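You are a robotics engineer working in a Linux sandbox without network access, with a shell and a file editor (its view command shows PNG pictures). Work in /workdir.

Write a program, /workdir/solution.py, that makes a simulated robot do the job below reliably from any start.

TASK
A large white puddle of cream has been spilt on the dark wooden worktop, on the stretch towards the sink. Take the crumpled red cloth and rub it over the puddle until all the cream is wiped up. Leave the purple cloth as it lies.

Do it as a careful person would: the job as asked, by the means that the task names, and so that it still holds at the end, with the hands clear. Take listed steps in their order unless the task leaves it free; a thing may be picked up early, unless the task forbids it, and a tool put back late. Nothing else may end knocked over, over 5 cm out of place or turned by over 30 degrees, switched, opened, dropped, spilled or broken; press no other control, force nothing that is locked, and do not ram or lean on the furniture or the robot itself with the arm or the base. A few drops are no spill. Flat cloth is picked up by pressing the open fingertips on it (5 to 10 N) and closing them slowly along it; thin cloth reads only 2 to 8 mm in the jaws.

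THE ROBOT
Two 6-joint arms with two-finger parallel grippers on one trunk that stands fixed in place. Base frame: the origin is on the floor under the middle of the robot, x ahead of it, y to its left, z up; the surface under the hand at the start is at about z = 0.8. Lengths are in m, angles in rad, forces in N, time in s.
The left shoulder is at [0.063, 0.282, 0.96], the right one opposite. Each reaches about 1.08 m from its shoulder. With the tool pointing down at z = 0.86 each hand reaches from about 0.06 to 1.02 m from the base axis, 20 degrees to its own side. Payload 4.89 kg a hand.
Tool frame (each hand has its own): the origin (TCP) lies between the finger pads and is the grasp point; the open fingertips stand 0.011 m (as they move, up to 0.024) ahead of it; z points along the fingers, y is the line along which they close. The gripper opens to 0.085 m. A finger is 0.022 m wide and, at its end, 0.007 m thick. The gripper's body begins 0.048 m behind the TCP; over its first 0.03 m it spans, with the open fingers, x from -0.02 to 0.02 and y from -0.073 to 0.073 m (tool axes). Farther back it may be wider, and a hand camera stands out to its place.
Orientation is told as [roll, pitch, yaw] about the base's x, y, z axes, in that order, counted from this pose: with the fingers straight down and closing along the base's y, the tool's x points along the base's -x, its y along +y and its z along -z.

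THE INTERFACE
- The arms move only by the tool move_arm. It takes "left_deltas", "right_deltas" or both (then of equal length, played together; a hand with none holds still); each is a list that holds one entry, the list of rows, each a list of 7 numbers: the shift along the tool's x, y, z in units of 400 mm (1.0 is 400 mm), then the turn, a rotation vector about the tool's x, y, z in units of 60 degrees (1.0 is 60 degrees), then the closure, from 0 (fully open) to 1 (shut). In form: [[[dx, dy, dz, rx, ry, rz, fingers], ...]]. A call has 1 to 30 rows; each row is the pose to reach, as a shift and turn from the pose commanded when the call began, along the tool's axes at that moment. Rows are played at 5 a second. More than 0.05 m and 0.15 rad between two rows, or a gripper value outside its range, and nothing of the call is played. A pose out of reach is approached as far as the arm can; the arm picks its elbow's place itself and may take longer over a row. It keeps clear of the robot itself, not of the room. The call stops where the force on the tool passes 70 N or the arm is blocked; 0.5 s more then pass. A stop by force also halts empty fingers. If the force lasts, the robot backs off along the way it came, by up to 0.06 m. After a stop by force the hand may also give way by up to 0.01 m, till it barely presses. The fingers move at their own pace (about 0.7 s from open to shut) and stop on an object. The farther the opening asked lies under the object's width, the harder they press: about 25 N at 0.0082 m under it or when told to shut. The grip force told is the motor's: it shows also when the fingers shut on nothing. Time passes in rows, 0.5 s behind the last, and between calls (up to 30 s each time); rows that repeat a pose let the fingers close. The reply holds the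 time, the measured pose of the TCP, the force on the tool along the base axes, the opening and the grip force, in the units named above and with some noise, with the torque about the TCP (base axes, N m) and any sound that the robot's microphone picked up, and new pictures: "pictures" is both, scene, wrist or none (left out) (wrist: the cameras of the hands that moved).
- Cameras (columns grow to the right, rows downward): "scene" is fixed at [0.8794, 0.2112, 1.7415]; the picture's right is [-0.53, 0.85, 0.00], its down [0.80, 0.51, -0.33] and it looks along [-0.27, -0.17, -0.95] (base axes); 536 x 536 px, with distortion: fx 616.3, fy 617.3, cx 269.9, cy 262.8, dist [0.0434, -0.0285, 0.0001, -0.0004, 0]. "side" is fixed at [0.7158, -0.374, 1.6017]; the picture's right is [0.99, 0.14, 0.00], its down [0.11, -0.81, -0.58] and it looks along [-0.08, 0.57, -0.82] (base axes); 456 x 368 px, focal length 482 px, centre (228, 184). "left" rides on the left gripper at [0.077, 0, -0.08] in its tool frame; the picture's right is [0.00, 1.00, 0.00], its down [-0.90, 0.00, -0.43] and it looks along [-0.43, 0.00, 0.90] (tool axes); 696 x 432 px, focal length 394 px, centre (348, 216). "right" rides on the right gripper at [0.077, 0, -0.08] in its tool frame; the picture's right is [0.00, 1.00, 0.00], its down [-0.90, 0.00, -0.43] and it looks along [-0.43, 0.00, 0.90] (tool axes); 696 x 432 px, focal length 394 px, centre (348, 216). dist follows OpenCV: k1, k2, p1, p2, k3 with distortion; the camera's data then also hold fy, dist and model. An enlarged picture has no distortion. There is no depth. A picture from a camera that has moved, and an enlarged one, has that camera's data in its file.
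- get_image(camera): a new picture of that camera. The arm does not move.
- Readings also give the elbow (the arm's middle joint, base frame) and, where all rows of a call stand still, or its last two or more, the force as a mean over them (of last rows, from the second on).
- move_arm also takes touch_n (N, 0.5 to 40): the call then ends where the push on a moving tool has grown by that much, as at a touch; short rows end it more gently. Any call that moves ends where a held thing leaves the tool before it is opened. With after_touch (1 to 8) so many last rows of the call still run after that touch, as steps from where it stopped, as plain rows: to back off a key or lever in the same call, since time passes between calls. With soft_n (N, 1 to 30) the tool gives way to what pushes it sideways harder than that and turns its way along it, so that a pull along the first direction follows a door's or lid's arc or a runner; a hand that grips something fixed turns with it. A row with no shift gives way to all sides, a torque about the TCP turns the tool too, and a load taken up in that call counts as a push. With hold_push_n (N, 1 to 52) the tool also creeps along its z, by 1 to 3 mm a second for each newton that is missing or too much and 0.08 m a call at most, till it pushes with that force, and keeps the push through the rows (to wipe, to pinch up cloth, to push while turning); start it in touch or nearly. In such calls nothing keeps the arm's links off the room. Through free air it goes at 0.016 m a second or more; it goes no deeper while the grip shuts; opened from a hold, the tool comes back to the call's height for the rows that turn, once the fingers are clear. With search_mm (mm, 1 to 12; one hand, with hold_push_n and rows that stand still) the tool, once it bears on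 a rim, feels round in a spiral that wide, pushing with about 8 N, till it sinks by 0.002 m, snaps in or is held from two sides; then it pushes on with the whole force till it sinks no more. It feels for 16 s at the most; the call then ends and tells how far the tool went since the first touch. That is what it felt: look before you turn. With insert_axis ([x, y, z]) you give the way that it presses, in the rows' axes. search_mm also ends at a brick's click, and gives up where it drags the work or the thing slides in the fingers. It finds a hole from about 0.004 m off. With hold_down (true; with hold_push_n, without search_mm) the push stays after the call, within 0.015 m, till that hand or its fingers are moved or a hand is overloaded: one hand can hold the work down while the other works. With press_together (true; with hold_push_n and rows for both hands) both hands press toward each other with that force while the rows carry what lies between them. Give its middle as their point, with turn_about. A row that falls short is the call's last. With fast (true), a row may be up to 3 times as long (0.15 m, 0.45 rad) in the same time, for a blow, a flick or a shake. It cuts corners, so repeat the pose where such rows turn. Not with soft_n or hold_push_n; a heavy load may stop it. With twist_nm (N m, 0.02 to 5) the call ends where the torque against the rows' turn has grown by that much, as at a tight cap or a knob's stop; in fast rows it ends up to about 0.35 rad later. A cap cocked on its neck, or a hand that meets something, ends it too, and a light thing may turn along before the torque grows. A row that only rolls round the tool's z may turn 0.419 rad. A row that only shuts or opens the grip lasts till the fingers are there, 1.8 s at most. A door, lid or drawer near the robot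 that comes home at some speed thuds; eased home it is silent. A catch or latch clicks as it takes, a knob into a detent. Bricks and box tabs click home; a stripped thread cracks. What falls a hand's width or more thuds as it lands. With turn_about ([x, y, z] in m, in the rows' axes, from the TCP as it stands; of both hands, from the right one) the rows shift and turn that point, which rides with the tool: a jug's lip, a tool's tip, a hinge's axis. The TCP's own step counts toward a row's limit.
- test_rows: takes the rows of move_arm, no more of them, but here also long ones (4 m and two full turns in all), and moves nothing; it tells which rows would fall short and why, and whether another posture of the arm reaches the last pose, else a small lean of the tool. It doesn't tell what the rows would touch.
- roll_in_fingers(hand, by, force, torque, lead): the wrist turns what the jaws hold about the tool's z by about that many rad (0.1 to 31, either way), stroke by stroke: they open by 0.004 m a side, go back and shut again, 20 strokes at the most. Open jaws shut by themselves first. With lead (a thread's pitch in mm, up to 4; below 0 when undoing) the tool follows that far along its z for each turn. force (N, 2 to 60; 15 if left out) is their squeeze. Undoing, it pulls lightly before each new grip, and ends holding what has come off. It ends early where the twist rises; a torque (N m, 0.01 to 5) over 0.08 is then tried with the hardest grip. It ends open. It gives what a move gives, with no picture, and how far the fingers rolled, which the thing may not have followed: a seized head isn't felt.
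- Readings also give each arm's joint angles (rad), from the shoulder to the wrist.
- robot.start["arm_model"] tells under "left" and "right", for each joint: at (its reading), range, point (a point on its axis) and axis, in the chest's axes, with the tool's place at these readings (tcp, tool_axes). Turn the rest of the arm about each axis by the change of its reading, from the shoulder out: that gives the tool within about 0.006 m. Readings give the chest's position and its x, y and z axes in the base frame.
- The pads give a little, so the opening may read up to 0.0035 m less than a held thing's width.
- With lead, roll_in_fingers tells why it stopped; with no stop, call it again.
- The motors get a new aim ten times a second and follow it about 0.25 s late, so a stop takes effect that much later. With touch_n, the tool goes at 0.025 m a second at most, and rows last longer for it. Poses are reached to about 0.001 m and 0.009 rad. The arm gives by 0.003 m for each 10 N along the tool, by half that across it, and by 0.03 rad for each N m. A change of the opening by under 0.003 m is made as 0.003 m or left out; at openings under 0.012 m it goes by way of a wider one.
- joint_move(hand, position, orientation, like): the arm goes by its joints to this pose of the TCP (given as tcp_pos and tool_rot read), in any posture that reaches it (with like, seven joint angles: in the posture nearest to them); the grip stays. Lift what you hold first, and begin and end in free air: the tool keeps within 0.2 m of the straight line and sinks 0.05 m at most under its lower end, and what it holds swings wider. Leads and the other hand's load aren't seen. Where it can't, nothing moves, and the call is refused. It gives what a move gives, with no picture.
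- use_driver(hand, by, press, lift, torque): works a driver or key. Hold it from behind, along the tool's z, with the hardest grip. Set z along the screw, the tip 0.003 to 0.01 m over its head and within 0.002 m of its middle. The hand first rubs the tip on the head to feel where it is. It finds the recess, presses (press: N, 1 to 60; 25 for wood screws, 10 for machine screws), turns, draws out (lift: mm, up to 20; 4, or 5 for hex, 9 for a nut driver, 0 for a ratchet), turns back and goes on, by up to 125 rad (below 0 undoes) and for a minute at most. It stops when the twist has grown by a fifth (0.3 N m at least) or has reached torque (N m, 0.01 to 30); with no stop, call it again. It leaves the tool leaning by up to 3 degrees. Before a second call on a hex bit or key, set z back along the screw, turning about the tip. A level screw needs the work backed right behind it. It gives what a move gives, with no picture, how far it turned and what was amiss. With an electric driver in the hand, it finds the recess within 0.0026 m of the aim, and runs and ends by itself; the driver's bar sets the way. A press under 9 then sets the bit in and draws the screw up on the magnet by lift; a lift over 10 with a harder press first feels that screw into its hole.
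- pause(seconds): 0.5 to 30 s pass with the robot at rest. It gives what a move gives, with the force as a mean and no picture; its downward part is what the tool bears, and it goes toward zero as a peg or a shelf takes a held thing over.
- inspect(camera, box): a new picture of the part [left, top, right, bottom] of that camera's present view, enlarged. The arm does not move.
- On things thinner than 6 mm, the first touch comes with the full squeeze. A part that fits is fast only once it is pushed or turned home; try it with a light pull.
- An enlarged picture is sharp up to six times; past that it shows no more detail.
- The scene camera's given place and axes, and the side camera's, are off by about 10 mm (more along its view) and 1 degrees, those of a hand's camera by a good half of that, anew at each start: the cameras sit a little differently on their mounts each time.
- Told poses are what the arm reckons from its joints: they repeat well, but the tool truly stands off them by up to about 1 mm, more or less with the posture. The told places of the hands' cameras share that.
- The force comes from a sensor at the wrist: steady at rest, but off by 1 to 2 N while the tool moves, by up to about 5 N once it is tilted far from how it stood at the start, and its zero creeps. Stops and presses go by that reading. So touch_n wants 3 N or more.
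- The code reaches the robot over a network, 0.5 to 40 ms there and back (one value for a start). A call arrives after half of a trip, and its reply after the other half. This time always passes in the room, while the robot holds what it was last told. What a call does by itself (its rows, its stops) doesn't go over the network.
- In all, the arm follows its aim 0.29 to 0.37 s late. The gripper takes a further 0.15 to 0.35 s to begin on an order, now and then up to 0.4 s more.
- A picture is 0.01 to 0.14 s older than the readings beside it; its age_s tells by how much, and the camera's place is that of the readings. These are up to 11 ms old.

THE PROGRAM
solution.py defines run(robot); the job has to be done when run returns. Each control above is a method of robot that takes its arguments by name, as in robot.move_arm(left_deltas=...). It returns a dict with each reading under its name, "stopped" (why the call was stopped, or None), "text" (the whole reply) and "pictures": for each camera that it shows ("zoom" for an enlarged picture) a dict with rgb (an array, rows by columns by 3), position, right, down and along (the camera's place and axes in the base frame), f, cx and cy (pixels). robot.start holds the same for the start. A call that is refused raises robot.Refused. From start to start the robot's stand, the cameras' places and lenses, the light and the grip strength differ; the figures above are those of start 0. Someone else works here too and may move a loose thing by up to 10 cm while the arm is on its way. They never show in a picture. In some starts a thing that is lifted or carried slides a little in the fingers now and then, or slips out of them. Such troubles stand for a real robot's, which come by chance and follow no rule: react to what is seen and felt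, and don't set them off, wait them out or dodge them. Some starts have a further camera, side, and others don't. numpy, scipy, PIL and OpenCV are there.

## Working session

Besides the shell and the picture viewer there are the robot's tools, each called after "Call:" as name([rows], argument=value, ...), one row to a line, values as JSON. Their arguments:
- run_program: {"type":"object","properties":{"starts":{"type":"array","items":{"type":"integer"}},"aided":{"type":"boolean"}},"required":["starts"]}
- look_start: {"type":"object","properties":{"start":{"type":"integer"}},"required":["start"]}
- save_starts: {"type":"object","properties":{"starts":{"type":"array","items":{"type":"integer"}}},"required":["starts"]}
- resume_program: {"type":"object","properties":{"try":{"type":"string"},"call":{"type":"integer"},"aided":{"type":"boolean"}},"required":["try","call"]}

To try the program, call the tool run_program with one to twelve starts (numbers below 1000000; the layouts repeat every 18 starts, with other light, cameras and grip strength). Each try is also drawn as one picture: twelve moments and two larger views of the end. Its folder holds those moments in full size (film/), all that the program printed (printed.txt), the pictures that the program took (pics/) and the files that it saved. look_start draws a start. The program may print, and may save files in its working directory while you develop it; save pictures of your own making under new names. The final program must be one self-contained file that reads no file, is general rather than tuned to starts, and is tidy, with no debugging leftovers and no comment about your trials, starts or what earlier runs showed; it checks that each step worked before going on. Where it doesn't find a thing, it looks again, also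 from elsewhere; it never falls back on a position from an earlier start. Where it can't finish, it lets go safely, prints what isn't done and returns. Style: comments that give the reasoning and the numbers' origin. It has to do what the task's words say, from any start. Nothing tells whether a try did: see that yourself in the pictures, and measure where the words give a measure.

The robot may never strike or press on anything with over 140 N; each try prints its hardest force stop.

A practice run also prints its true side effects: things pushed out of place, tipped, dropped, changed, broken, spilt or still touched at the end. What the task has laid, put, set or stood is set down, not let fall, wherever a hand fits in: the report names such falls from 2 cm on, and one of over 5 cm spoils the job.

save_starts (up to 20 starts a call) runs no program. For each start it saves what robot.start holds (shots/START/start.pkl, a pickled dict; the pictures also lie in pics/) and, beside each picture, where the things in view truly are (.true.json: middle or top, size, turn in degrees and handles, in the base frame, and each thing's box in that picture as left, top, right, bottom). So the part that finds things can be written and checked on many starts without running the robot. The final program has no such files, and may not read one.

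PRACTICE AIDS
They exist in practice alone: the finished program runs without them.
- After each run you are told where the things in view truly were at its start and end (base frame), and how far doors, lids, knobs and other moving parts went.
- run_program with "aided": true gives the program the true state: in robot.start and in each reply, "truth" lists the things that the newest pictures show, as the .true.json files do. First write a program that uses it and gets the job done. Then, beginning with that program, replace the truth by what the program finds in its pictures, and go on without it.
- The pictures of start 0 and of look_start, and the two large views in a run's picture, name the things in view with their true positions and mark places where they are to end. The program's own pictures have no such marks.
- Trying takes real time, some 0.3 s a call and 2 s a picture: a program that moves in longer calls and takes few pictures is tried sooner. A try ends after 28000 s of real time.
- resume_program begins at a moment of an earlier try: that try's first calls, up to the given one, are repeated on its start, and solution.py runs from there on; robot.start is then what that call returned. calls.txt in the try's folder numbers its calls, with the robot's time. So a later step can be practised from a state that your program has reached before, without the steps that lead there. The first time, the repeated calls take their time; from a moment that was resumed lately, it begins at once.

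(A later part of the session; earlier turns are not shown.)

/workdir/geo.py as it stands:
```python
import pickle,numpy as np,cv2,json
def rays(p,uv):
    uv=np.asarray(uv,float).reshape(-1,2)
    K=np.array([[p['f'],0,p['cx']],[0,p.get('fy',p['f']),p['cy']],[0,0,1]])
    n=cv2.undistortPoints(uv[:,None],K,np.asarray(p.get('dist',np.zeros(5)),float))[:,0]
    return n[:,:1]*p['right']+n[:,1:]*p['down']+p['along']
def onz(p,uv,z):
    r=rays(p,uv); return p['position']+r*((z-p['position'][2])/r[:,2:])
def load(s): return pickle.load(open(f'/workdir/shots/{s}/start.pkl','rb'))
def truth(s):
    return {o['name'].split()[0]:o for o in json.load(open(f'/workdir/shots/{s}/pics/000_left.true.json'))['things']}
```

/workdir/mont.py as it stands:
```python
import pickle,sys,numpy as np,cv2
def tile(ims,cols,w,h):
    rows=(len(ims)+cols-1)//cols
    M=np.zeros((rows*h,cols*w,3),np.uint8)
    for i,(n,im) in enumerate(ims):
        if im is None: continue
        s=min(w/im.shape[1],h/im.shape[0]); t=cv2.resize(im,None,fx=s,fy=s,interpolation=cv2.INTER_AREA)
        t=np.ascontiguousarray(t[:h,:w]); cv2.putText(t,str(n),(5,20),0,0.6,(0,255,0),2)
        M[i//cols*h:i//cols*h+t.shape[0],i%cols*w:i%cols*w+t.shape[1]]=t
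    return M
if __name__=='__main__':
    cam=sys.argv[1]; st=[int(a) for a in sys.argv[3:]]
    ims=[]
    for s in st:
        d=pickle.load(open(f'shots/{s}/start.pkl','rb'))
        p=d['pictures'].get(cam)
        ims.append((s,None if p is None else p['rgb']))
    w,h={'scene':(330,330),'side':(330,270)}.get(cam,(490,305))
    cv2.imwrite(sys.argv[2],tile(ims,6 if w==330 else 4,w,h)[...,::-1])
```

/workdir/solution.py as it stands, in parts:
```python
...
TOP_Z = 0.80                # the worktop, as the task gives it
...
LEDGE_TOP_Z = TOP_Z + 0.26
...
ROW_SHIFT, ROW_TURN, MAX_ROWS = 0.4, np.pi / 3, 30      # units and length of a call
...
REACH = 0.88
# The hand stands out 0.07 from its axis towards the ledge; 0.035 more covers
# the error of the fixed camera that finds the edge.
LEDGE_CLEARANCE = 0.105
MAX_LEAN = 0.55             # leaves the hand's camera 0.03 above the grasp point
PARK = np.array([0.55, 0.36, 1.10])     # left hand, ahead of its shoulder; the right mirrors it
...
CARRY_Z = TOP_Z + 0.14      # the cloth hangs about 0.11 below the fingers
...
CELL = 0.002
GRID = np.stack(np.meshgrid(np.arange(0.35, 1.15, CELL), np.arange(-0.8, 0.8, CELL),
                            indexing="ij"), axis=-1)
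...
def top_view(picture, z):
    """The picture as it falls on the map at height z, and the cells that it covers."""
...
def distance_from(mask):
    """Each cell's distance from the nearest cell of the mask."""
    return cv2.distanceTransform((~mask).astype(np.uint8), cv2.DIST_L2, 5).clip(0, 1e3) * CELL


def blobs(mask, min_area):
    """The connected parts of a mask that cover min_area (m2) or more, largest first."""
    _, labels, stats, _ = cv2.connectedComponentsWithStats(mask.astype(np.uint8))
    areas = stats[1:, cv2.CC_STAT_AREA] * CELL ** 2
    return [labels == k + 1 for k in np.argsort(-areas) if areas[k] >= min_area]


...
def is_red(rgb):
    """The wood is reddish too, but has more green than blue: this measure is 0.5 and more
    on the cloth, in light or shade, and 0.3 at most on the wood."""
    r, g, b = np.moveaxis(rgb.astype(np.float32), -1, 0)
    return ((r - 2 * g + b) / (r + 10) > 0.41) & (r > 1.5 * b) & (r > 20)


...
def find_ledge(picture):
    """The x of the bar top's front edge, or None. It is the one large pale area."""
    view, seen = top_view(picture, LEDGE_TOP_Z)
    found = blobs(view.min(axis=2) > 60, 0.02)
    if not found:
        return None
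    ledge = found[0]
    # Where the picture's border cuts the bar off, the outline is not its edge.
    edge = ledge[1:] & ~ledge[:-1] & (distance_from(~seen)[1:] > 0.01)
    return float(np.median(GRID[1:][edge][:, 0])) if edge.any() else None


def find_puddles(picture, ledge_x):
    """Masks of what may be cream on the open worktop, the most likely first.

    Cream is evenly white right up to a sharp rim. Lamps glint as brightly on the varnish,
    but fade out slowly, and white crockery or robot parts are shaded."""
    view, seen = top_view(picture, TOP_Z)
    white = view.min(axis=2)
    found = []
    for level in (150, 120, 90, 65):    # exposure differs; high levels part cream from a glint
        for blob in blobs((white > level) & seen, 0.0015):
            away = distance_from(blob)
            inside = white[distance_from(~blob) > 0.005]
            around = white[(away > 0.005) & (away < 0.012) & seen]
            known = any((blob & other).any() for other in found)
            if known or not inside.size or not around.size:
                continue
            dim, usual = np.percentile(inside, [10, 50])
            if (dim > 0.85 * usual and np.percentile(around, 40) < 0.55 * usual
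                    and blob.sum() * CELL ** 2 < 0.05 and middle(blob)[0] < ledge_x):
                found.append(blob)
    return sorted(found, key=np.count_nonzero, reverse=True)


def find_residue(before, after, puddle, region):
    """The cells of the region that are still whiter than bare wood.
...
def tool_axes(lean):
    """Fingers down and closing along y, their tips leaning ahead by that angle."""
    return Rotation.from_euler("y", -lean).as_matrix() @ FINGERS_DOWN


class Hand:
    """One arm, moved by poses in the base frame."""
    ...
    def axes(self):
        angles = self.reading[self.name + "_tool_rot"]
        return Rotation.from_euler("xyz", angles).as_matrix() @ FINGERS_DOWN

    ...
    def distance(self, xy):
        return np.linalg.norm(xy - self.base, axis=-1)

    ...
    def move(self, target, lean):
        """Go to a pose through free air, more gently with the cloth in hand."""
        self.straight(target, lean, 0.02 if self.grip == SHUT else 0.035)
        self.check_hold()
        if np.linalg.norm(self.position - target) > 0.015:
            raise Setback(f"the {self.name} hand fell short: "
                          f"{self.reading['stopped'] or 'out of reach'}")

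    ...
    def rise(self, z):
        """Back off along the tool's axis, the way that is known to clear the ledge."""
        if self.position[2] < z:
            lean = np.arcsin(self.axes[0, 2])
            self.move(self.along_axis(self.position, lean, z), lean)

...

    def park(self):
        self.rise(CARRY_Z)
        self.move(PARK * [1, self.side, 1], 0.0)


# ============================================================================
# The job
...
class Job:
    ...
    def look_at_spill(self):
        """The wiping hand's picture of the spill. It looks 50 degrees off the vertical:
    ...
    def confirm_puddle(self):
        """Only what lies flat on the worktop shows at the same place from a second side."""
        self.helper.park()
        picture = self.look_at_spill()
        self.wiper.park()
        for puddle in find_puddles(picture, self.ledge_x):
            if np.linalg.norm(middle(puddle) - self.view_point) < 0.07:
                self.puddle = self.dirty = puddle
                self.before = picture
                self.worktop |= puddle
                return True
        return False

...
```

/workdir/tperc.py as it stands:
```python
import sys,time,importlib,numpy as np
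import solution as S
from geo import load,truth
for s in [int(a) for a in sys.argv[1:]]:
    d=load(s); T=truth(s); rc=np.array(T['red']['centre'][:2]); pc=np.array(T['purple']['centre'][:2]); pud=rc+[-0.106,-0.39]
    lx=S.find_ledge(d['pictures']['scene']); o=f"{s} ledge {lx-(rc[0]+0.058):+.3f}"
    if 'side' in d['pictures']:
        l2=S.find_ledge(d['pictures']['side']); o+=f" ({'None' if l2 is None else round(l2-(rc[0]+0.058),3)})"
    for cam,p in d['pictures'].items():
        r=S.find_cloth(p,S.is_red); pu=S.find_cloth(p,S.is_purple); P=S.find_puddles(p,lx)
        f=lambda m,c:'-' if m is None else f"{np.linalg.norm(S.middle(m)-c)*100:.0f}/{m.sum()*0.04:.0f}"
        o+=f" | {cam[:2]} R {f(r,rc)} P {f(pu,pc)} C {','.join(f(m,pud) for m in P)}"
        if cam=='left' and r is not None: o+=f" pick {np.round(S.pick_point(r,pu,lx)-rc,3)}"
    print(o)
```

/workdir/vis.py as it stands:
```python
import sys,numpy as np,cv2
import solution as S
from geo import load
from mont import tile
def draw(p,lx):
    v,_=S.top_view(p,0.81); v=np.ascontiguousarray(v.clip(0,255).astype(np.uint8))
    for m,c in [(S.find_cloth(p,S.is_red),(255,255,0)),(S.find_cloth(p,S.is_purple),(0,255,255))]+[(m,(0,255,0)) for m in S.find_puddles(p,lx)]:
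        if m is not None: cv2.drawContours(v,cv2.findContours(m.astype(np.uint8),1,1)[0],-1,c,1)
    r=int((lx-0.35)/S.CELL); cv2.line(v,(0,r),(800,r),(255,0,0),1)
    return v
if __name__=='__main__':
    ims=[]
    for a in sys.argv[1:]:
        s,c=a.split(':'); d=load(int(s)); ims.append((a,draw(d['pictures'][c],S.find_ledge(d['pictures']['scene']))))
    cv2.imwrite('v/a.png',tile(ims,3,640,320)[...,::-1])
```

```bash
cd /workdir; python3 - <<'E'
s=open('solution.py').read()
def rep(a,b):
    global s
    assert s.count(a)==1,a
    s=s.replace(a,b)
rep('''    """The wood is reddish too, but has more green than blue: this measure is 0.5 and more
    on the cloth, in light or shade, and 0.3 at most on the wood."""''','''    """The wood is reddish too, but has more green than blue. This measure is over 0.46 on
    the cloth and under 0.37 on the wood; the offset keeps it so in deep shade."""''')
rep("return ((r - 2 * g + b) / (r + 10) > 0.41) & (r > 1.5 * b) & (r > 20)","return (r - 2 * g + b - 8 > 0.41 * r) & (r > 1.5 * b) & (r > 20)")
rep("np.arange(0.35, 1.15, CELL)","np.arange(0.45, 1.15, CELL)")
rep('''    """The x of the bar top's front edge, or None. It is the one large pale area."""
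    view, seen = top_view(picture, LEDGE_TOP_Z)
    found = blobs(view.min(axis=2) > 60, 0.02)
    if not found:
        return None
    ledge = found[0]
    # Where the picture's border cuts the bar off, the outline is not its edge.
    edge = ledge[1:] & ~ledge[:-1] & (distance_from(~seen)[1:] > 0.01)
    return float(np.median(GRID[1:][edge][:, 0])) if edge.any() else None
''','''    """The x of the bar top's front edge, or None: a pale area whose near side is straight
    for 0.15 or more and runs along the worktop."""
    view, seen = top_view(picture, LEDGE_TOP_Z)
    # Where the picture's border cuts an area off, the outline is not its edge.
    within = distance_from(~seen)[1:] > 0.005
    for pale in blobs((view.min(axis=2) > 60) & (view[..., 0] > view[..., 2]), 0.003):
        xs = GRID[1:][pale[1:] & ~pale[:-1] & within][:, 0]
        if xs.size and np.sum(np.abs(xs - np.median(xs)) < 0.006) * CELL > 0.15:
            return float(np.median(xs))
    return None
''')
rep('''    Cream is evenly white right up to a sharp rim. Lamps glint as brightly on the varnish,
    but fade out slowly, and white crockery or robot parts are shaded."""
    view, seen = top_view(picture, TOP_Z)
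    white = view.min(axis=2)
    found = []
    for level in (150, 120, 90, 65):    # exposure differs; high levels part cream from a glint
''','''    Cream is a warm white, and even right up to a sharp rim. Lamps glint as brightly on the
    varnish, but fade out slowly, and white crockery or robot parts are shaded."""
    view, seen = top_view(picture, TOP_Z)
    white = view.min(axis=2) * (view[..., 0] > 0.9 * view[..., 2])
    found = []
    for level in (150, 120, 95, 75):    # exposure differs; high levels part cream from a glint
''')
rep('''            if (dim > 0.85 * usual and np.percentile(around, 40) < 0.55 * usual
''','''            if (dim > 0.85 * usual > level and np.percentile(around, 40) < 0.55 * usual
''')
rep('''        if self.wiper.distance(place) > min(REACH, self.helper.distance(place) + 1.0) \\
                and self.helper.distance(place) < self.wiper.distance(place):
''','''        if self.wiper.distance(place) > max(REACH, self.helper.distance(place)):
''')
rep('''        self.helper.park()
        picture = self.look_at_spill()
        self.wiper.park()
''','''        self.helper.park()
        try:
            picture = self.look_at_spill()
        except Setback:     # no hand gets there, so it is not the puddle that is meant
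            return False
        finally:
            self.wiper.park()
''')
rep('''    def park(self):
        self.rise(CARRY_Z)
        self.move(PARK * [1, self.side, 1], 0.0)
''','''    def park(self):
        place = PARK * [1, self.side, 1]
        if np.linalg.norm(self.position - place) > 0.01:
            self.rise(CARRY_Z)
            self.move(place, 0.0)
''')
open('solution.py','w').write(s)
E
sed -i 's/(lx-0.35)/(lx-0.45)/' vis.py; python3 tperc.py $(seq 0 37)
```

```text
0 ledge -0.002 (-0.004) | sc R 2/229 P 2/293 C 1/83,51/20 | ri R 5/151 P - C 0/81 | le R 1/273 P 1/309 C 68/40 pick [-0.018  0.001] | si R 2/255 P 2/331 C 0/63
1 ledge +0.004 (0.002) | sc R 1/236 P 1/326 C 0/84 | ri R 10/32 P - C 1/85 | le R 1/278 P 1/325 C  pick [-0.008 -0.001] | si R 4/139 P 3/248 C 1/83
2 ledge -0.006 (0.0) | sc R 2/231 P 2/269 C 1/85 | ri R 5/123 P - C 1/85 | le R 4/206 P 1/228 C 3/37 pick [-0.038 -0.013] | si R 3/171 P 1/289 C 1/80
3 ledge -0.002 (0.002) | sc R 4/158 P 2/305 C 2/81 | ri R 7/111 P - C 0/83 | le R 1/264 P 1/309 C  pick [-0.014  0.011] | si R 1/263 P 2/364 C 2/69
4 ledge +0.000 (0.016) | sc R 3/203 P 2/306 C 2/88 | ri R - P - C 1/73 | le R 1/305 P 1/333 C 2/35 pick [-0.01   0.003] | si R 1/216 P 2/288 C 2/82
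5 ledge +0.006 (0.002) | sc R 2/231 P 2/287 C 2/84 | ri R 2/157 P - C 1/91 | le R 1/287 P 2/301 C 3/36 pick [-0.022  0.001] | si R 1/254 P 1/343 C 1/74
6 ledge +0.002 (-0.006) | sc R 1/226 P 2/268 C 1/79 | ri R 11/21 P - C 0/83 | le R 1/277 P 1/293 C 69/108 pick [-0.016  0.005] | si R 2/251 P 1/344 C 2/54
7 ledge +0.014 (None) | sc R 2/215 P 2/308 C 2/84 | ri R - P - C 1/81 | le R 1/289 P 1/319 C 3/37 pick [-0.01   0.003] | si R 0/300 P 2/249 C 1/87
8 ledge -0.006 (-0.012) | sc R 2/238 P 2/313 C 1/83 | ri R - P - C 0/89 | le R 4/191 P 2/259 C  pick [-0.038 -0.007] | si R 2/256 P 1/346 C 2/49
9 ledge -0.008 (0.0) | sc R 5/224 P 4/322 C 4/83 | ri R - P - C 1/87 | le R 1/284 P 1/308 C  pick [-0.006  0.009] | si R 3/177 P 1/366 C 1/78
10 ledge +0.002 (0.004) | sc R 3/188 P 2/311 C 2/81,35/16 | ri R - P - C 1/89 | le R 2/223 P 1/298 C  pick [-0.016  0.013] | si R 2/278 P 2/384 C 2/63,87/17
11 ledge +0.004 (-0.006) | sc R 2/201 P 1/293 C 1/79 | ri R 11/38 P - C 0/80 | le R 1/250 P 0/326 C  pick [-0.002  0.013] | si R 3/222 P 1/353 C 1/53
12 ledge +0.018 (0.006) | sc R 2/250 P 2/290 C 2/87,36/15 | ri R 6/133 P - C 1/82 | le R 2/274 P 2/283 C  pick [-0.02  -0.005] | si R 2/206 P 1/276 C 1/82
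13 ledge -0.026 (0.004) | sc R 4/224 P 3/313 C 3/79 | ri R 3/199 P - C 1/87 | le R 1/286 P 1/295 C 4/44 pick [-0.012  0.011] | si R 1/255 P 3/238 C 1/79
14 ledge +0.010 (0.014) | sc R 0/261 P 1/316 C 1/89,34/31 | ri R 8/68 P - C 1/87 | le R 4/209 P 2/235 C 3/33,29/20 pick [-0.038 -0.013] | si R 3/231 P 3/346 C 2/80
15 ledge +0.016 (-0.004) | sc R 1/233 P 2/269 C 2/81 | ri R 11/40 P - C 1/82 | le R 1/265 P 1/295 C 5/28 pick [-0.016  0.003] | si R 4/171 P 3/256 C 1/83
16 ledge -0.006 (-0.034) | sc R 4/182 P 3/294 C 2/82 | ri R 8/90 P - C 0/85 | le R 1/295 P 2/317 C  pick [-0.014  0.001] | si R 1/318 P 3/261 C 2/94,47/28
17 ledge -0.014 (-0.002) | sc R 3/263 P 3/306 C 3/83,77/30,63/21 | ri R - P - C 0/84 | le R 1/292 P 2/257 C 1/60 pick [-0.016 -0.001] | si R 2/164 P 1/232 C 1/79
18 ledge -0.004 (-0.002) | sc R 2/198 P 2/271 C 1/79 | ri R 8/99 P - C 0/82 | le R 2/232 P 1/325 C  pick [-0.004  0.019] | si R 3/152 P 0/307 C 1/81
19 ledge +0.006 (0.01) | sc R 1/233 P 1/255 C 1/80 | ri R 8/93 P - C 1/84 | le R 1/286 P 1/319 C  pick [-0.012 -0.005] | si R 2/164 P 2/232 C 2/78
20 ledge +0.000 (0.008) | sc R 2/255 P 1/267 C 1/84,40/27 | ri R 10/55 P - C 1/82 | le R 3/245 P 3/228 C 4/19 pick [-0.026 -0.005] | si R 1/223 P 2/287 C 1/83
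21 ledge +0.016 (0.006) | sc R 1/255 P 1/303 C 2/87,31/69,43/31 | ri R 5/163 P - C 1/83 | le R 4/211 P 4/212 C  pick [-0.038 -0.005] | si R 1/238 P 1/352 C 1/75,26/19,28/18
22 ledge -0.002 (-0.004) | sc R 1/241 P 1/312 C 1/83,65/36 | ri R - P - C 0/90 | le R 1/273 P 0/312 C  pick [-0.006  0.001] | si R 2/247 P 1/374 C 2/72
23 ledge +0.000 (0.004) | sc R 1/248 P 1/202 C 1/86 | ri R 5/72 P - C 0/85 | le R 0/292 P 1/334 C  pick [-0.008  0.001] | si R 0/256 P 1/352 C 1/72,28/31
24 ledge -0.014 (0.016) | sc R 3/246 P 3/319 C 3/84 | ri R 5/127 P - C 1/84 | le R 1/303 P 0/327 C  pick [-0.006 -0.003] | si R 1/247 P 2/367 C 2/64,27/16
25 ledge -0.002 (0.004) | sc R 2/189 P 2/267 C 1/81 | ri R - P - C 0/93 | le R 1/273 P 1/316 C  pick [-0.014 -0.003] | si R 3/198 P 2/360 C 2/85
26 ledge +0.030 (-0.012) | sc R 3/188 P 4/252 C 5/86,30/54 | ri R 3/182 P - C 0/87,26/42 | le R 1/244 P 1/279 C 2/70 pick [-0.014 -0.003] | si R 1/259 P 2/221 C 1/76
27 ledge +0.008 (-0.002) | sc R 1/236 P 1/266 C 2/79,73/31 | ri R 8/85 P - C 0/87 | le R 0/291 P 1/333 C  pick [-0.004 -0.001] | si R 2/250 P 2/337 C 1/54
28 ledge +0.016 (-0.002) | sc R 1/256 P 1/269 C 1/85,25/58 | ri R - P - C 0/89 | le R 1/286 P 2/289 C 4/23 pick [-0.016  0.011] | si R 2/223 P 1/351 C 1/73
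29 ledge +0.000 (0.002) | sc R 2/239 P 3/289 C 2/85 | ri R 2/210 P - C 0/84 | le R 2/277 P 3/245 C 3/58,30/16 pick [-0.018  0.003] | si R 2/249 P 2/342 C 1/55
30 ledge +0.000 (-0.008) | sc R 2/186 P 1/281 C 1/77 | ri R - P - C 0/84 | le R 1/289 P 2/290 C 2/28 pick [-0.014 -0.003] | si R 4/175 P 1/373 C 1/70
31 ledge -0.008 (-0.002) | sc R 2/241 P 1/267 C 2/82,33/21 | ri R - P - C 1/88 | le R 1/308 P 2/298 C 66/174,0/78 pick [-0.012  0.009] | si R 2/241 P 3/259 C 2/90
32 ledge -0.004 (0.006) | sc R 3/254 P 3/312 C 2/77 | ri R 14/24 P - C 2/83 | le R 0/273 P 0/328 C  pick [-0.016  0.001] | si R 1/276 P 2/404 C 2/60
33 ledge -0.004 (-0.006) | sc R 2/213 P 1/317 C 1/86 | ri R - P - C 0/94 | le R 1/285 P 1/324 C  pick [-0.008  0.001] | si R 5/161 P 1/351 C 1/75,28/15
34 ledge -0.010 (0.004) | sc R 2/236 P 2/309 C 1/84 | ri R 5/157 P - C 0/83 | le R 1/252 P 0/320 C  pick [-0.008  0.011] | si R 5/160 P 2/335 C 2/86
35 ledge -0.002 (0.006) | sc R 2/235 P 2/336 C 1/86 | ri R 6/126 P - C 1/89 | le R 3/163 P 1/293 C  pick [-0.022  0.001] | si R 1/245 P 2/253 C 1/81
36 ledge -0.022 (0.004) | sc R 5/209 P 4/284 C 3/87 | ri R 11/27 P - C 1/85 | le R 1/271 P 1/319 C  pick [-0.01   0.005] | si R 2/222 P 3/244 C 1/85
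37 ledge +0.000 (0.002) | sc R 2/242 P 2/291 C 2/88 | ri R 7/109 P - C 1/88 | le R 1/286 P 1/322 C  pick [ 0.004 -0.007] | si R 1/241 P 1/344 C 1/63
```

```bash
cd /workdir; python3 - <<'E'
s=open('solution.py').read()
s=s.replace("towards the ledge; 0.035 more covers","towards the ledge; 0.045 more covers").replace("LEDGE_CLEARANCE = 0.105","LEDGE_CLEARANCE = 0.115")
open('solution.py','w').write(s)
E
```

```text
(no output)
```

Call:
run_program(starts=[0,1,2])

```text
start 0: the program ran to its end; ended at 811 s after 304 calls; force stops 0; side effects: none; picture: runs/006_start0/film.png
truly, at the start (base frame, m): red cleaning cloth middle [0.844, 0.259, 0.814], its own corners [[0.946, 0.286, 0.802], [0.865, 0.197, 0.805], [0.855, 0.196, 0.802], [0.941, 0.276, 0.802]], 29% lying open; purple cleaning cloth middle [0.743, 0.435, 0.815], its own corners [[0.83, 0.519, 0.81], [0.825, 0.367, 0.811], [0.824, 0.358, 0.802], [0.83, 0.518, 0.802]], 28% lying open
truly, at the end (base frame, m): red cleaning cloth middle [0.728, 0.035, 0.83], its own corners [[0.782, 0.055, 0.802], [0.79, 0.037, 0.804], [0.775, 0.056, 0.813], [0.802, 0.038, 0.826]], 10% lying open; purple cleaning cloth middle [0.743, 0.435, 0.815], its own corners [[0.83, 0.519, 0.81], [0.828, 0.352, 0.803], [0.827, 0.342, 0.802], [0.83, 0.518, 0.802]], 28% lying open
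The left hand holds the cloth, 13 mm thick.
The right hand holds the cloth, 19 mm thick.
Cream left to be seen: 75.8 cm2.
The right hand holds the cloth, 24 mm thick.
Trying again: the wipe fell short: out of reach.
While lowering the cloth: the right hand fell short: out of reach.
The right hand holds the cloth, 24 mm thick.
Trying again: the wipe fell short: out of reach.
While lowering the cloth: the right hand fell short: out of reach.
The right hand holds the cloth, 24 mm thick.
Trying again: the wipe fell short: out of reach.
While lowering the cloth: the right hand fell short: out of reach.
The right hand holds the cloth, 25 mm thick.
Trying again: the wipe fell short: out of reach.
While lowering the cloth: the right hand fell short: out of reach.
The right hand holds the cloth, 25 mm thick.
Trying again: the wipe fell short: out of reach.
While lowering the cloth: the right hand fell short: out of reach.
The right hand holds the cloth, 24 mm thick.
Trying again: the wipe fell short: out of reach.
While lowering the cloth: the right hand fell short: out of reach.
The right hand holds the cloth, 24 mm thick.
Trying again: the wipe fell short: out of reach.
While lowering the cloth: the right hand fell short: out of reach.
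The right hand holds the cloth, 25 mm thick.
Trying again: the wipe fell short: out of reach.
While lowering the cloth: the right hand fell short: out of reach.
The right hand holds the cloth, 25 mm thick.
Trying again: the wipe fell short: out of reach.
While lowering the cloth: the right hand fell short: out of reach.
The right hand holds the cloth, 27 mm thick.
Trying again: the wipe fell short: out of reach.
While lowering the cloth: the right hand fell short: out of reach.
The right hand holds the cloth, 26 mm thick.
Not done, the cream is not all wiped up: the wipe fell short: out of reach.

start 1: the program ran to its end; ended at 616 s after 267 calls; force stops 0; side effects: none; picture: runs/006_start1/film.png
truly, at the start (base frame, m): red cleaning cloth middle [0.794, 0.159, 0.814], its own corners [[0.896, 0.186, 0.802], [0.815, 0.097, 0.805], [0.805, 0.096, 0.802], [0.891, 0.176, 0.802]], 29% lying open; purple cleaning cloth middle [0.693, 0.335, 0.815], its own corners [[0.78, 0.419, 0.81], [0.775, 0.267, 0.811], [0.773, 0.258, 0.802], [0.78, 0.418, 0.802]], 28% lying open
truly, at the end (base frame, m): red cleaning cloth middle [0.55, -0.17, 0.828], its own corners [[0.612, -0.158, 0.802], [0.551, -0.144, 0.802], [0.538, -0.166, 0.808], [0.608, -0.171, 0.805]], 11% lying open; purple cleaning cloth middle [0.693, 0.335, 0.815], its own corners [[0.78, 0.419, 0.81], [0.779, 0.252, 0.803], [0.777, 0.242, 0.802], [0.78, 0.418, 0.802]], 28% lying open
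The left hand holds the cloth, 13 mm thick.
The right hand holds the cloth, 18 mm thick.
Cream left to be seen: 55.3 cm2.
The right hand holds the cloth, 18 mm thick.
Trying again: the wipe fell short: out of reach.
While lowering the cloth: the right hand fell short: out of reach.
The right hand holds the cloth, 18 mm thick.
Trying again: the wipe fell short: out of reach.
While lowering the cloth: the right hand fell short: out of reach.
The right hand holds the cloth, 18 mm thick.
Trying again: the wipe fell short: out of reach.
While lowering the cloth: the right hand fell short: out of reach.
The right hand holds the cloth, 23 mm thick.
Trying again: the wipe fell short: out of reach.
While lowering the cloth: the right hand fell short: out of reach.
The right hand holds the cloth, 22 mm thick.
Trying again: the wipe fell short: out of reach.
While lowering the cloth: the right hand fell short: out of reach.
The right hand holds the cloth, 21 mm thick.
Trying again: the wipe fell short: out of reach.
While lowering the cloth: the right hand fell short: out of reach.
The right hand holds the cloth, 22 mm thick.
Trying again: the wipe fell short: out of reach.
While lowering the cloth: the right hand fell short: out of reach.
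The right hand holds the cloth, 22 mm thick.
Trying again: the wipe fell short: out of reach.
While lowering the cloth: the right hand fell short: out of reach.
The right hand holds the cloth, 21 mm thick.
Trying again: the wipe fell short: out of reach.
While lowering the cloth: the right hand fell short: out of reach.
The right hand holds the cloth, 21 mm thick.
Trying again: the wipe fell short: out of reach.
While lowering the cloth: the right hand fell short: out of reach.
The right hand holds the cloth, 24 mm thick.
While lowering the cloth: the right hand fell short: out of reach.
Not done, the cream is not all wiped up: the wipe fell short: out of reach.

start 2: the program ran to its end; ended at 611 s after 267 calls; force stops 0; side effects: none; picture: runs/006_start2/film.png
truly, at the start (base frame, m): red cleaning cloth middle [0.844, 0.209, 0.814], its own corners [[0.946, 0.236, 0.802], [0.865, 0.147, 0.805], [0.855, 0.146, 0.802], [0.941, 0.226, 0.802]], 29% lying open; purple cleaning cloth middle [0.743, 0.385, 0.815], its own corners [[0.83, 0.469, 0.81], [0.825, 0.317, 0.811], [0.824, 0.308, 0.802], [0.83, 0.468, 0.802]], 28% lying open
truly, at the end (base frame, m): red cleaning cloth middle [0.605, -0.114, 0.824], its own corners [[0.677, -0.074, 0.802], [0.613, -0.117, 0.822], [0.613, -0.114, 0.824], [0.641, -0.157, 0.81]], 13% lying open; purple cleaning cloth middle [0.743, 0.385, 0.815], its own corners [[0.83, 0.469, 0.81], [0.831, 0.298, 0.804], [0.827, 0.297, 0.802], [0.83, 0.468, 0.802]], 28% lying open
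The left hand holds the cloth, 12 mm thick.
The right hand holds the cloth, 13 mm thick.
Cream left to be seen: 63.5 cm2.
The right hand holds the cloth, 17 mm thick.
Trying again: the wipe fell short: out of reach.
While lowering the cloth: the right hand fell short: out of reach.
The right hand holds the cloth, 22 mm thick.
Trying again: the wipe fell short: out of reach.
While lowering the cloth: the right hand fell short: out of reach.
The right hand holds the cloth, 21 mm thick.
Trying again: the wipe fell short: out of reach.
While lowering the cloth: the right hand fell short: out of reach.
The right hand holds the cloth, 20 mm thick.
Trying again: the wipe fell short: out of reach.
While lowering the cloth: the right hand fell short: out of reach.
The right hand holds the cloth, 21 mm thick.
Trying again: the wipe fell short: out of reach.
While lowering the cloth: the right hand fell short: out of reach.
The right hand holds the cloth, 21 mm thick.
Trying again: the wipe fell short: out of reach.
While lowering the cloth: the right hand fell short: out of reach.
The right hand holds the cloth, 22 mm thick.
Trying again: the wipe fell short: out of reach.
While lowering the cloth: the right hand fell short: out of reach.
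The right hand holds the cloth, 22 mm thick.
Trying again: the wipe fell short: out of reach.
While lowering the cloth: the right hand fell short: out of reach.
The right hand holds the cloth, 21 mm thick.
Trying again: the wipe fell short: out of reach.
While lowering the cloth: the right hand fell short: out of reach.
The right hand holds the cloth, 21 mm thick.
Trying again: the wipe fell short: out of reach.
While lowering the cloth: the right hand fell short: out of reach.
The right hand holds the cloth, 20 mm thick.
While lowering the cloth: the right hand fell short: out of reach.
Not done, the cream is not all wiped up: the wipe fell short: out of reach.
```

```bash
cd /workdir; ls runs/006_start0/pics/*.png | head -32 | xargs -n1 basename | tr '\n' ' '; head -70 runs/006_start0/calls.txt | tr '\n' ';'; python3 - <<'E'
import json,glob
for s in (0,1,2):
    for f in sorted(glob.glob(f'runs/006_start{s}/pics/*right.json'))[:12]:
        j=json.load(open(f)); print(f,j['position'],j['along'])
E
```

```text
000_left.png 000_right.png 000_scene.png 000_side.png 003_scene.png 004_scene.png 006_right.png 008_scene.png 010_left.png 014_left.png 018_left.png 019_scene.png 020_side.png 029_left.png 031_scene.png 033_right.png 035_right.png 039_right.png 043_right.png 048_right.png 061_scene.png 062_side.png 071_right.png 075_right.png 077_scene.png 079_right.png 081_right.png 085_right.png 089_right.png 094_right.png 102_scene.png 104_right.png 1 1.5 s move_arm;2 3.3 s move_arm;3 3.3 s get_image;4 3.3 s get_image;5 5.4 s move_arm;6 5.4 s get_image;7 7.4 s move_arm;8 7.5 s get_image;9 9.8 s move_arm;10 9.8 s get_image;11 11.2 s move_arm;12 14.6 s move_arm;13 14.6 s get_image;14 20.4 s move_arm;15 22.2 s move_arm;16 22.2 s get_image;17 22.2 s get_image;18 22.3 s get_image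;19 23.1 s move_arm;20 25.7 s move_arm;21 27.1 s move_arm;22 29.6 s move_arm;23 33.2 s move_arm;24 34.8 s move_arm;25 34.9 s get_image;26 37.3 s move_arm;27 37.3 s get_image;28 41.0 s move_arm;29 41.0 s get_image;30 41.8 s move_arm;31 41.8 s get_image;32 43.3 s move_arm;33 46.5 s move_arm;34 46.5 s get_image;35 52.1 s move_arm;36 53.9 s move_arm;37 53.9 s get_image;38 56.7 s move_arm;39 58.1 s move_arm;40 60.7 s move_arm;41 60.7 s get_image;42 66.9 s move_arm;43 73.1 s move_arm;44 79.4 s move_arm;45 85.4 s move_arm;46 91.4 s move_arm;47 97.4 s move_arm;48 97.4 s get_image;49 97.4 s get_image;50 99.3 s move_arm;51 102.7 s move_arm;52 104.1 s move_arm;53 106.6 s move_arm;54 109.8 s move_arm;55 111.4 s move_arm;56 111.4 s get_image;57 114.8 s move_arm;58 116.9 s move_arm;59 116.9 s get_image;60 118.9 s move_arm;61 118.9 s get_image;62 122.4 s move_arm;63 122.4 s get_image;64 123.4 s move_arm;65 123.4 s get_image;66 124.9 s move_arm;67 128.4 s move_arm;68 128.4 s get_image;69 135.2 s move_arm;70 137.0 s move_arm;runs/006_start0/pics/000_right.json [0.4551, -0.1776, 1.1816] [0.4314, -0.0, -0.9022]
runs/006_start0/pics/006_right.json [0.4341, -0.1443, 1.0485] [0.8085, -0.0095, -0.5884]
runs/006_start0/pics/033_right.json [0.595, 0.1131, 1.0876] [0.4288, -0.0078, -0.9034]
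runs/006_start0/pics/035_right.json [0.6083, 0.13, 1.0898] [0.4323, 0.0046, -0.9017]
runs/006_start0/pics/039_right.json [0.6101, 0.1306, 0.9009] [0.4304, 0.0005, -0.9027]
runs/006_start0/pics/043_right.json [0.6094, 0.1309, 1.0153] [0.433, -0.0059, -0.9014]
runs/006_start0/pics/048_right.json [0.6571, -0.0506, 0.9039] [0.5562, 0.0003, -0.831]
runs/006_start0/pics/071_right.json [0.5229, 0.1077, 1.0893] [0.4333, 0.0023, -0.9012]
runs/006_start0/pics/075_right.json [0.4347, -0.1439, 1.0491] [0.8074, -0.0075, -0.5898]
runs/006_start0/pics/079_right.json [0.5078, 0.0896, 1.0866] [0.4284, -0.0064, -0.9036]
runs/006_start0/pics/081_right.json [0.5238, 0.1064, 1.0888] [0.4287, -0.0016, -0.9034]
runs/006_start0/pics/085_right.json [0.5245, 0.1061, 0.8957] [0.4279, 0.0058, -0.9039]
runs/006_start1/pics/000_right.json [0.4775, -0.2507, 1.1035] [0.4303, -0.0009, -0.9027]
runs/006_start1/pics/006_right.json [0.3879, -0.2315, 1.049] [0.8086, 0.0004, -0.5884]
runs/006_start1/pics/033_right.json [0.5517, 0.0378, 1.0883] [0.4292, -0.0034, -0.9032]
runs/006_start1/pics/037_right.json [0.5584, 0.0424, 0.8981] [0.4304, 0.0032, -0.9026]
runs/006_start1/pics/041_right.json [0.5575, 0.0427, 1.0153] [0.4324, -0.005, -0.9017]
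runs/006_start1/pics/046_right.json [0.6101, -0.1477, 0.903] [0.5439, 0.0007, -0.8392]
runs/006_start1/pics/069_right.json [0.4833, 0.0217, 1.0902] [0.4279, -0.0003, -0.9038]
runs/006_start1/pics/073_right.json [0.387, -0.2313, 1.0492] [0.8113, -0.004, -0.5845]
runs/006_start1/pics/077_right.json [0.4759, 0.0135, 1.0889] [0.4325, -0.0045, -0.9016]
runs/006_start1/pics/081_right.json [0.4847, 0.013, 0.8923] [0.4281, -0.0065, -0.9037]
runs/006_start1/pics/085_right.json [0.4847, 0.0121, 1.0165] [0.427, -0.0001, -0.9042]
runs/006_start1/pics/090_right.json [0.5887, -0.0579, 0.8699] [0.7648, -0.003, -0.6443]
runs/006_start2/pics/000_right.json [0.4769, -0.2184, 1.1756] [0.4305, -0.0019, -0.9026]
runs/006_start2/pics/006_right.json [0.4352, -0.1769, 1.0487] [0.8102, -0.0, -0.5862]
runs/006_start2/pics/033_right.json [0.5916, 0.0861, 1.0862] [0.4292, -0.0062, -0.9032]
runs/006_start2/pics/037_right.json [0.602, 0.0877, 0.9001] [0.4299, 0.0022, -0.9029]
runs/006_start2/pics/041_right.json [0.6019, 0.0897, 1.017] [0.4293, -0.0083, -0.9031]
runs/006_start2/pics/046_right.json [0.6537, -0.0949, 0.9013] [0.5701, -0.0001, -0.8215]
runs/006_start2/pics/069_right.json [0.5216, 0.073, 1.0893] [0.432, -0.0027, -0.9019]
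runs/006_start2/pics/073_right.json [0.4347, -0.1772, 1.0487] [0.8068, -0.002, -0.5908]
runs/006_start2/pics/077_right.json [0.5165, 0.0768, 1.0864] [0.4285, -0.014, -0.9035]
runs/006_start2/pics/081_right.json [0.5255, 0.0758, 0.9016] [0.4373, 0.003, -0.8993]
runs/006_start2/pics/085_right.json [0.5252, 0.078, 1.0158] [0.4354, -0.0104, -0.9002]
runs/006_start2/pics/089_right.json [0.6349, -0.0057, 0.8753] [0.7676, -0.0011, -0.6411]
```

View /workdir/runs/006_start1/film.png

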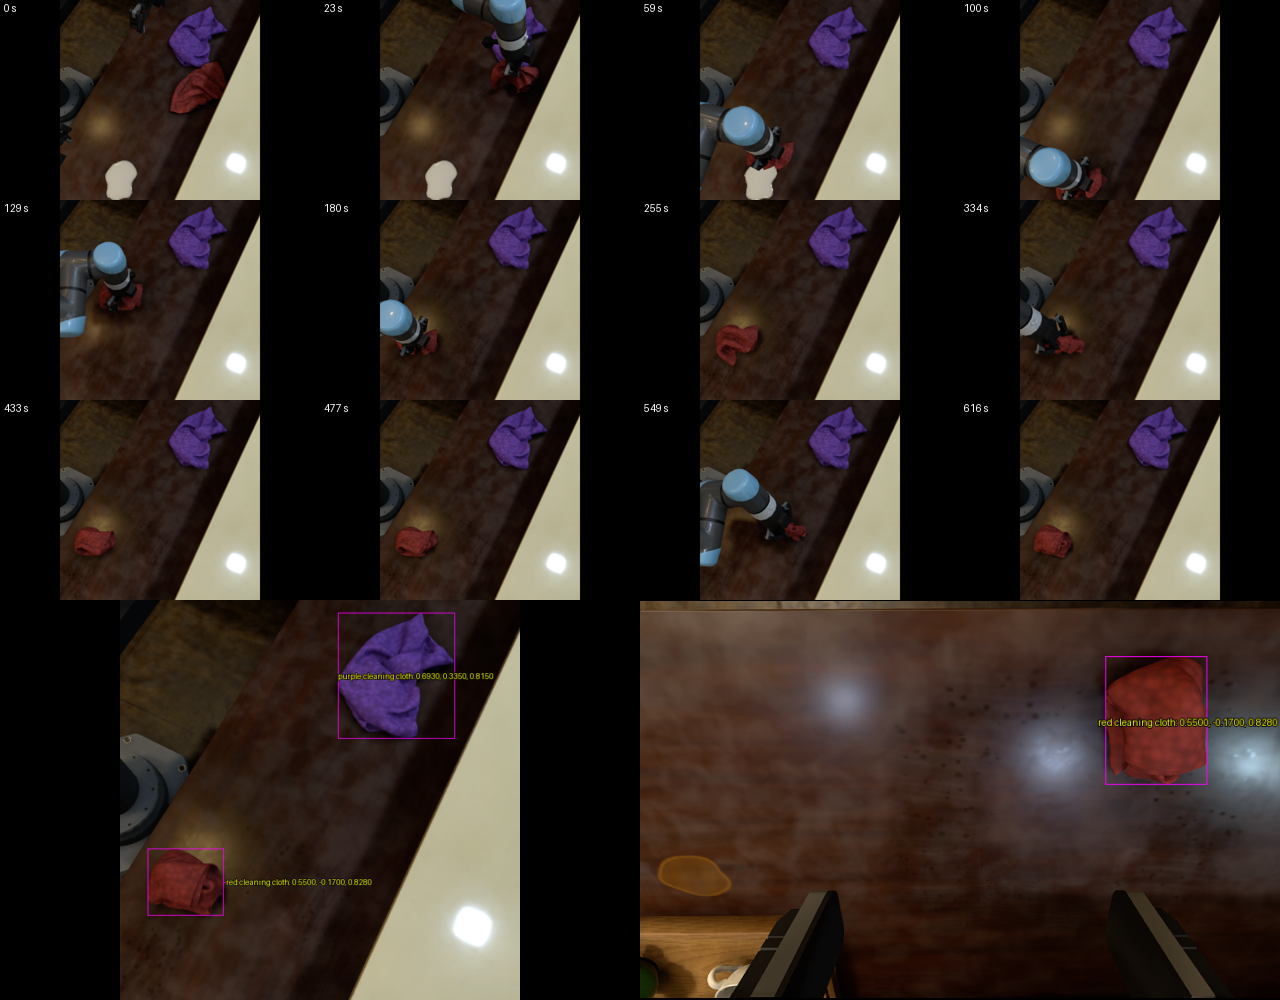

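```bash
cd /workdir; cat > res.py <<'E'
import sys,json,glob,numpy as np,cv2
import solution as S
from mont import tile
def pic(f):
    j=json.load(open(f[:-4]+'.json')); p={k:(np.array(v) if isinstance(v,list) else v) for k,v in j.items()}
    p['rgb']=cv2.imread(f)[...,::-1].copy(); return p
def spill_pics(run):
    P=[pic(f) for f in sorted(glob.glob(f'runs/{run}/pics/*right.png'))]
    return [p for p in P if abs(p['along'][0]-0.808)<0.02 and abs(p['position'][2]-1.05)<0.01]
if __name__=='__main__':
    ims=[]
    for run in sys.argv[1:]:
        P=spill_pics(run); a=P[0]; pud=S.find_puddles(a,0.9)[0]; region=S.distance_from(pud)<0.09
        for b in P[1:]:
            m=S.find_residue(a,b,pud,region); print(run,pud.sum()*.04,m.sum()*.04)
            v=np.ascontiguousarray((S.top_view(b,0.8)[0]*2).clip(0,255).astype(np.uint8))
            for mm,c in((m,(0,255,0)),(region,(0,0,255))): cv2.drawContours(v,cv2.findContours(mm.astype(np.uint8),1,1)[0],-1,c,1)
            i,j=np.argwhere(pud).mean(0).astype(int)
            ims+=[(run,a['rgb']),('after',b['rgb']),('x2',v[max(0,i-95):i+95,j-150:j+150])]
    cv2.imwrite('v/a.png',tile(ims,3,640,400)[...,::-1])
E
python3 res.py 006_start0 006_start1 006_start2
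```

```text
006_start0 86.84 75.8
006_start1 90.76 55.28
006_start2 88.96000000000001 63.52
```

View /workdir/v/a.png

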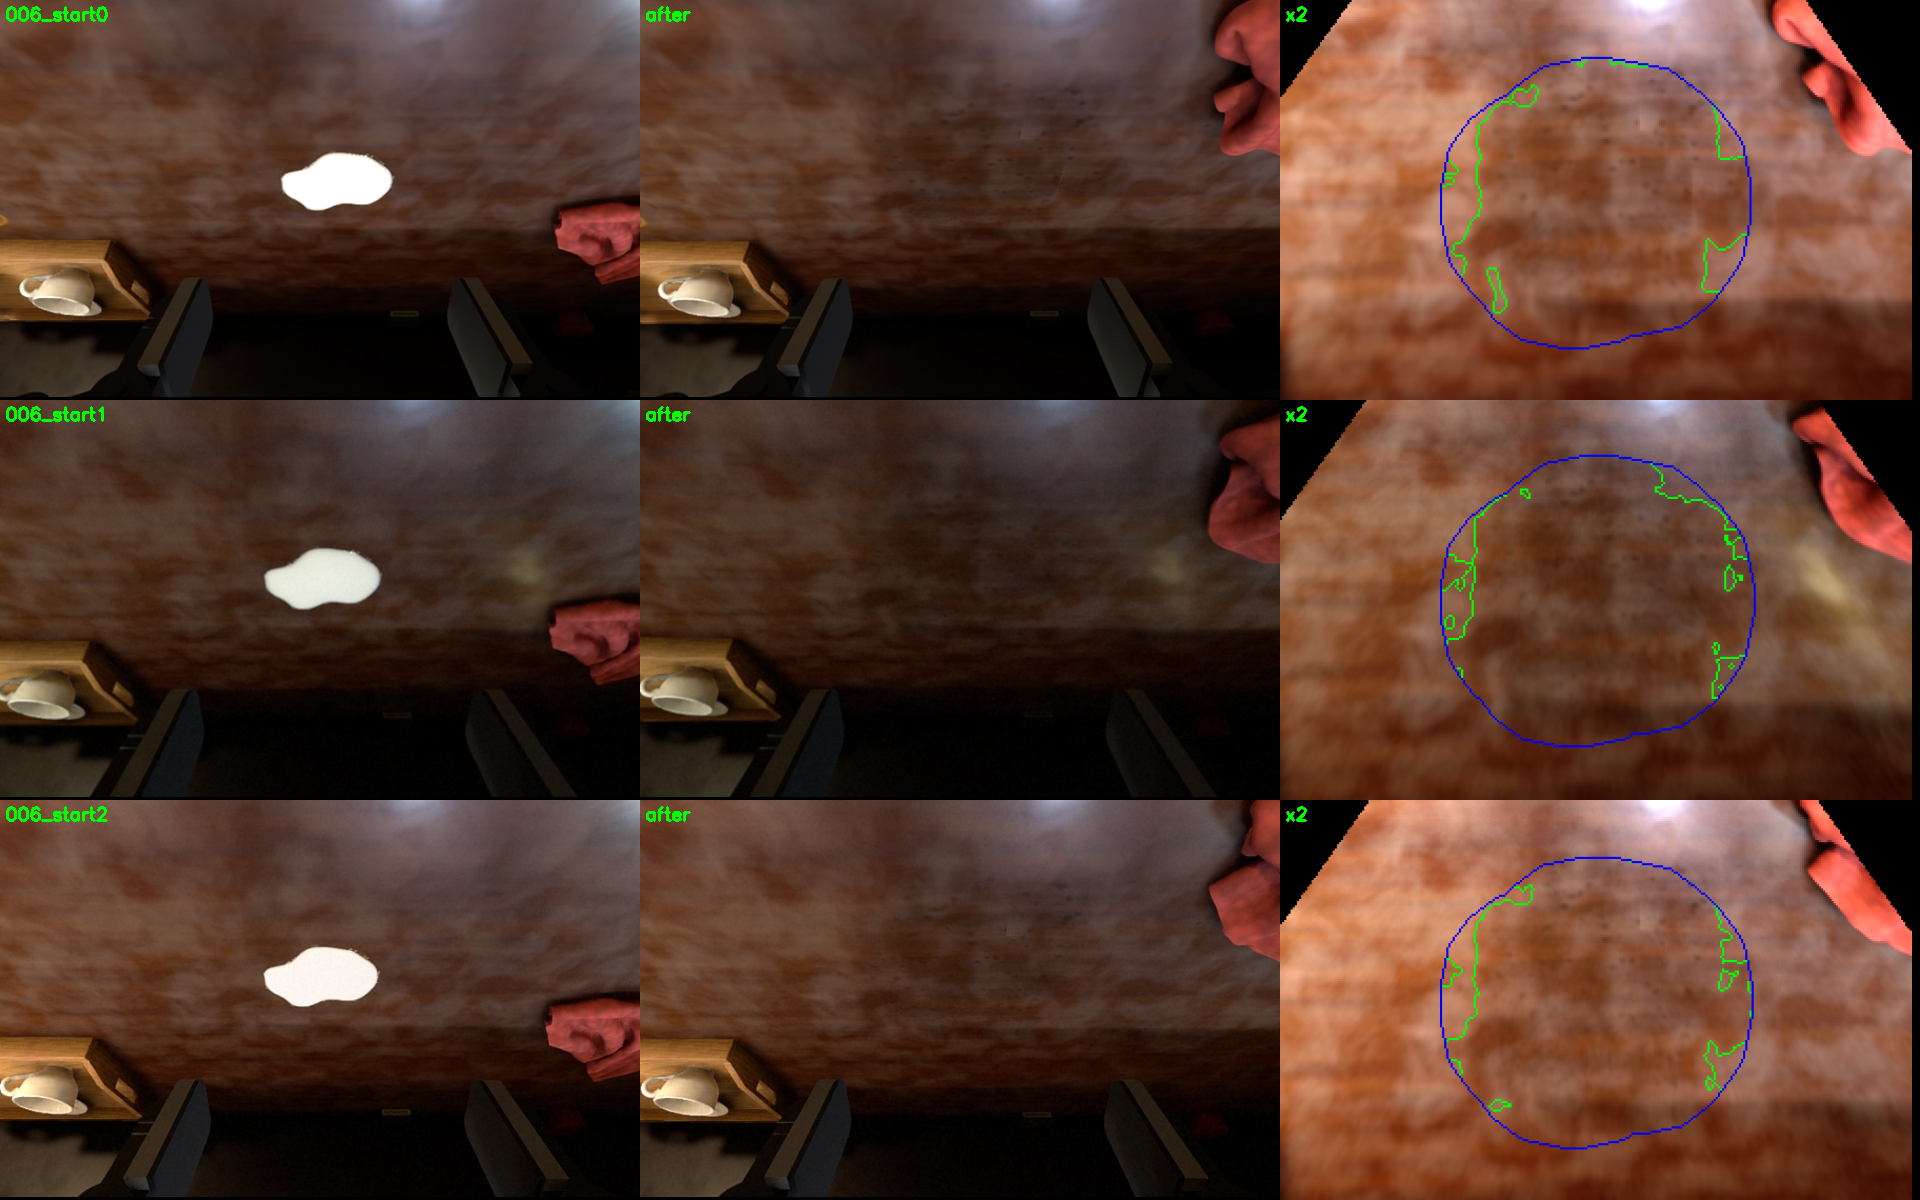

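```bash
cd /workdir; cp solution.py sol_v1.py; python3 - <<'E'
from res import *
ims=[]
for run in ('006_start0','006_start1','006_start2'):
    a,b=spill_pics(run)[:2]
    A,sa=S.top_view(a,0.8);B,sb=S.top_view(b,0.8); pud=S.find_puddles(a,0.9)[0]; d=S.distance_from(pud)
    far=sa&sb&(d>0.1)&(d<0.2); near=sa&sb&(d>0.01)&(d<0.05)
    print(run,'far',np.median((B[far]+1)/(A[far]+1),0),'near',np.median((B[near]+1)/(A[near]+1),0),np.median(A[near],0),np.median(B[near],0),np.median(A[pud],0))
    i,j=np.argwhere(pud).mean(0).astype(int)
    ims.append((run,((B-A)*6+128).clip(0,255).astype(np.uint8)[max(0,i-110):i+110,j-160:j+160]))
cv2.imwrite('v/a.png',tile(ims,3,640,440)[...,::-1])
E
cat > t1.py <<'E'

def run(robot):
    h=Hand(robot,'right'); Hand(robot,'left').park()
    for lean in (0.0,0.15,0.3,0.45):
        for x,y in ((0.55,-0.17),(0.6,-0.23),(0.6,-0.1),(0.65,-0.13),(0.7,0.05),(0.8,-0.13),(0.6,0.12)):
            turn = Rotation.from_matrix(h.axes.T @ tool_axes(lean)).as_rotvec()
            row=[*((np.array([x,y,0.83])-h.position)@h.axes/0.4),*(turn/ROW_TURN),0]
            r=robot.test_rows(right_deltas=[[[float(v) for v in row]]])
            print(lean,x,y,r['text'][:260].replace('\n',' | '))
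E
cat sol_v1.py t1.py > solution.py
```

```text
006_start0 far [0.979125   0.9726088  0.97162104] near [0.8082857  0.76392454 0.7048129 ] [84.66483  54.799168 42.86811 ] [68.219025 41.639782 29.457417] [254.77188 254.76598 254.70764]
006_start1 far [0.906795   0.89034796 0.88295764] near [0.7393186 0.6804846 0.6109561] [64.63495  42.159367 30.731617] [47.37836  28.270344 18.23682 ] [229.1355  231.90059 219.6193 ]
006_start2 far [0.94311357 0.9328362  0.92849827] near [0.78388345 0.72991824 0.66809577] [87.43257  56.376514 42.33988 ] [68.09789  40.59839  27.601835] [251.30658 244.40073 239.5238 ]
```

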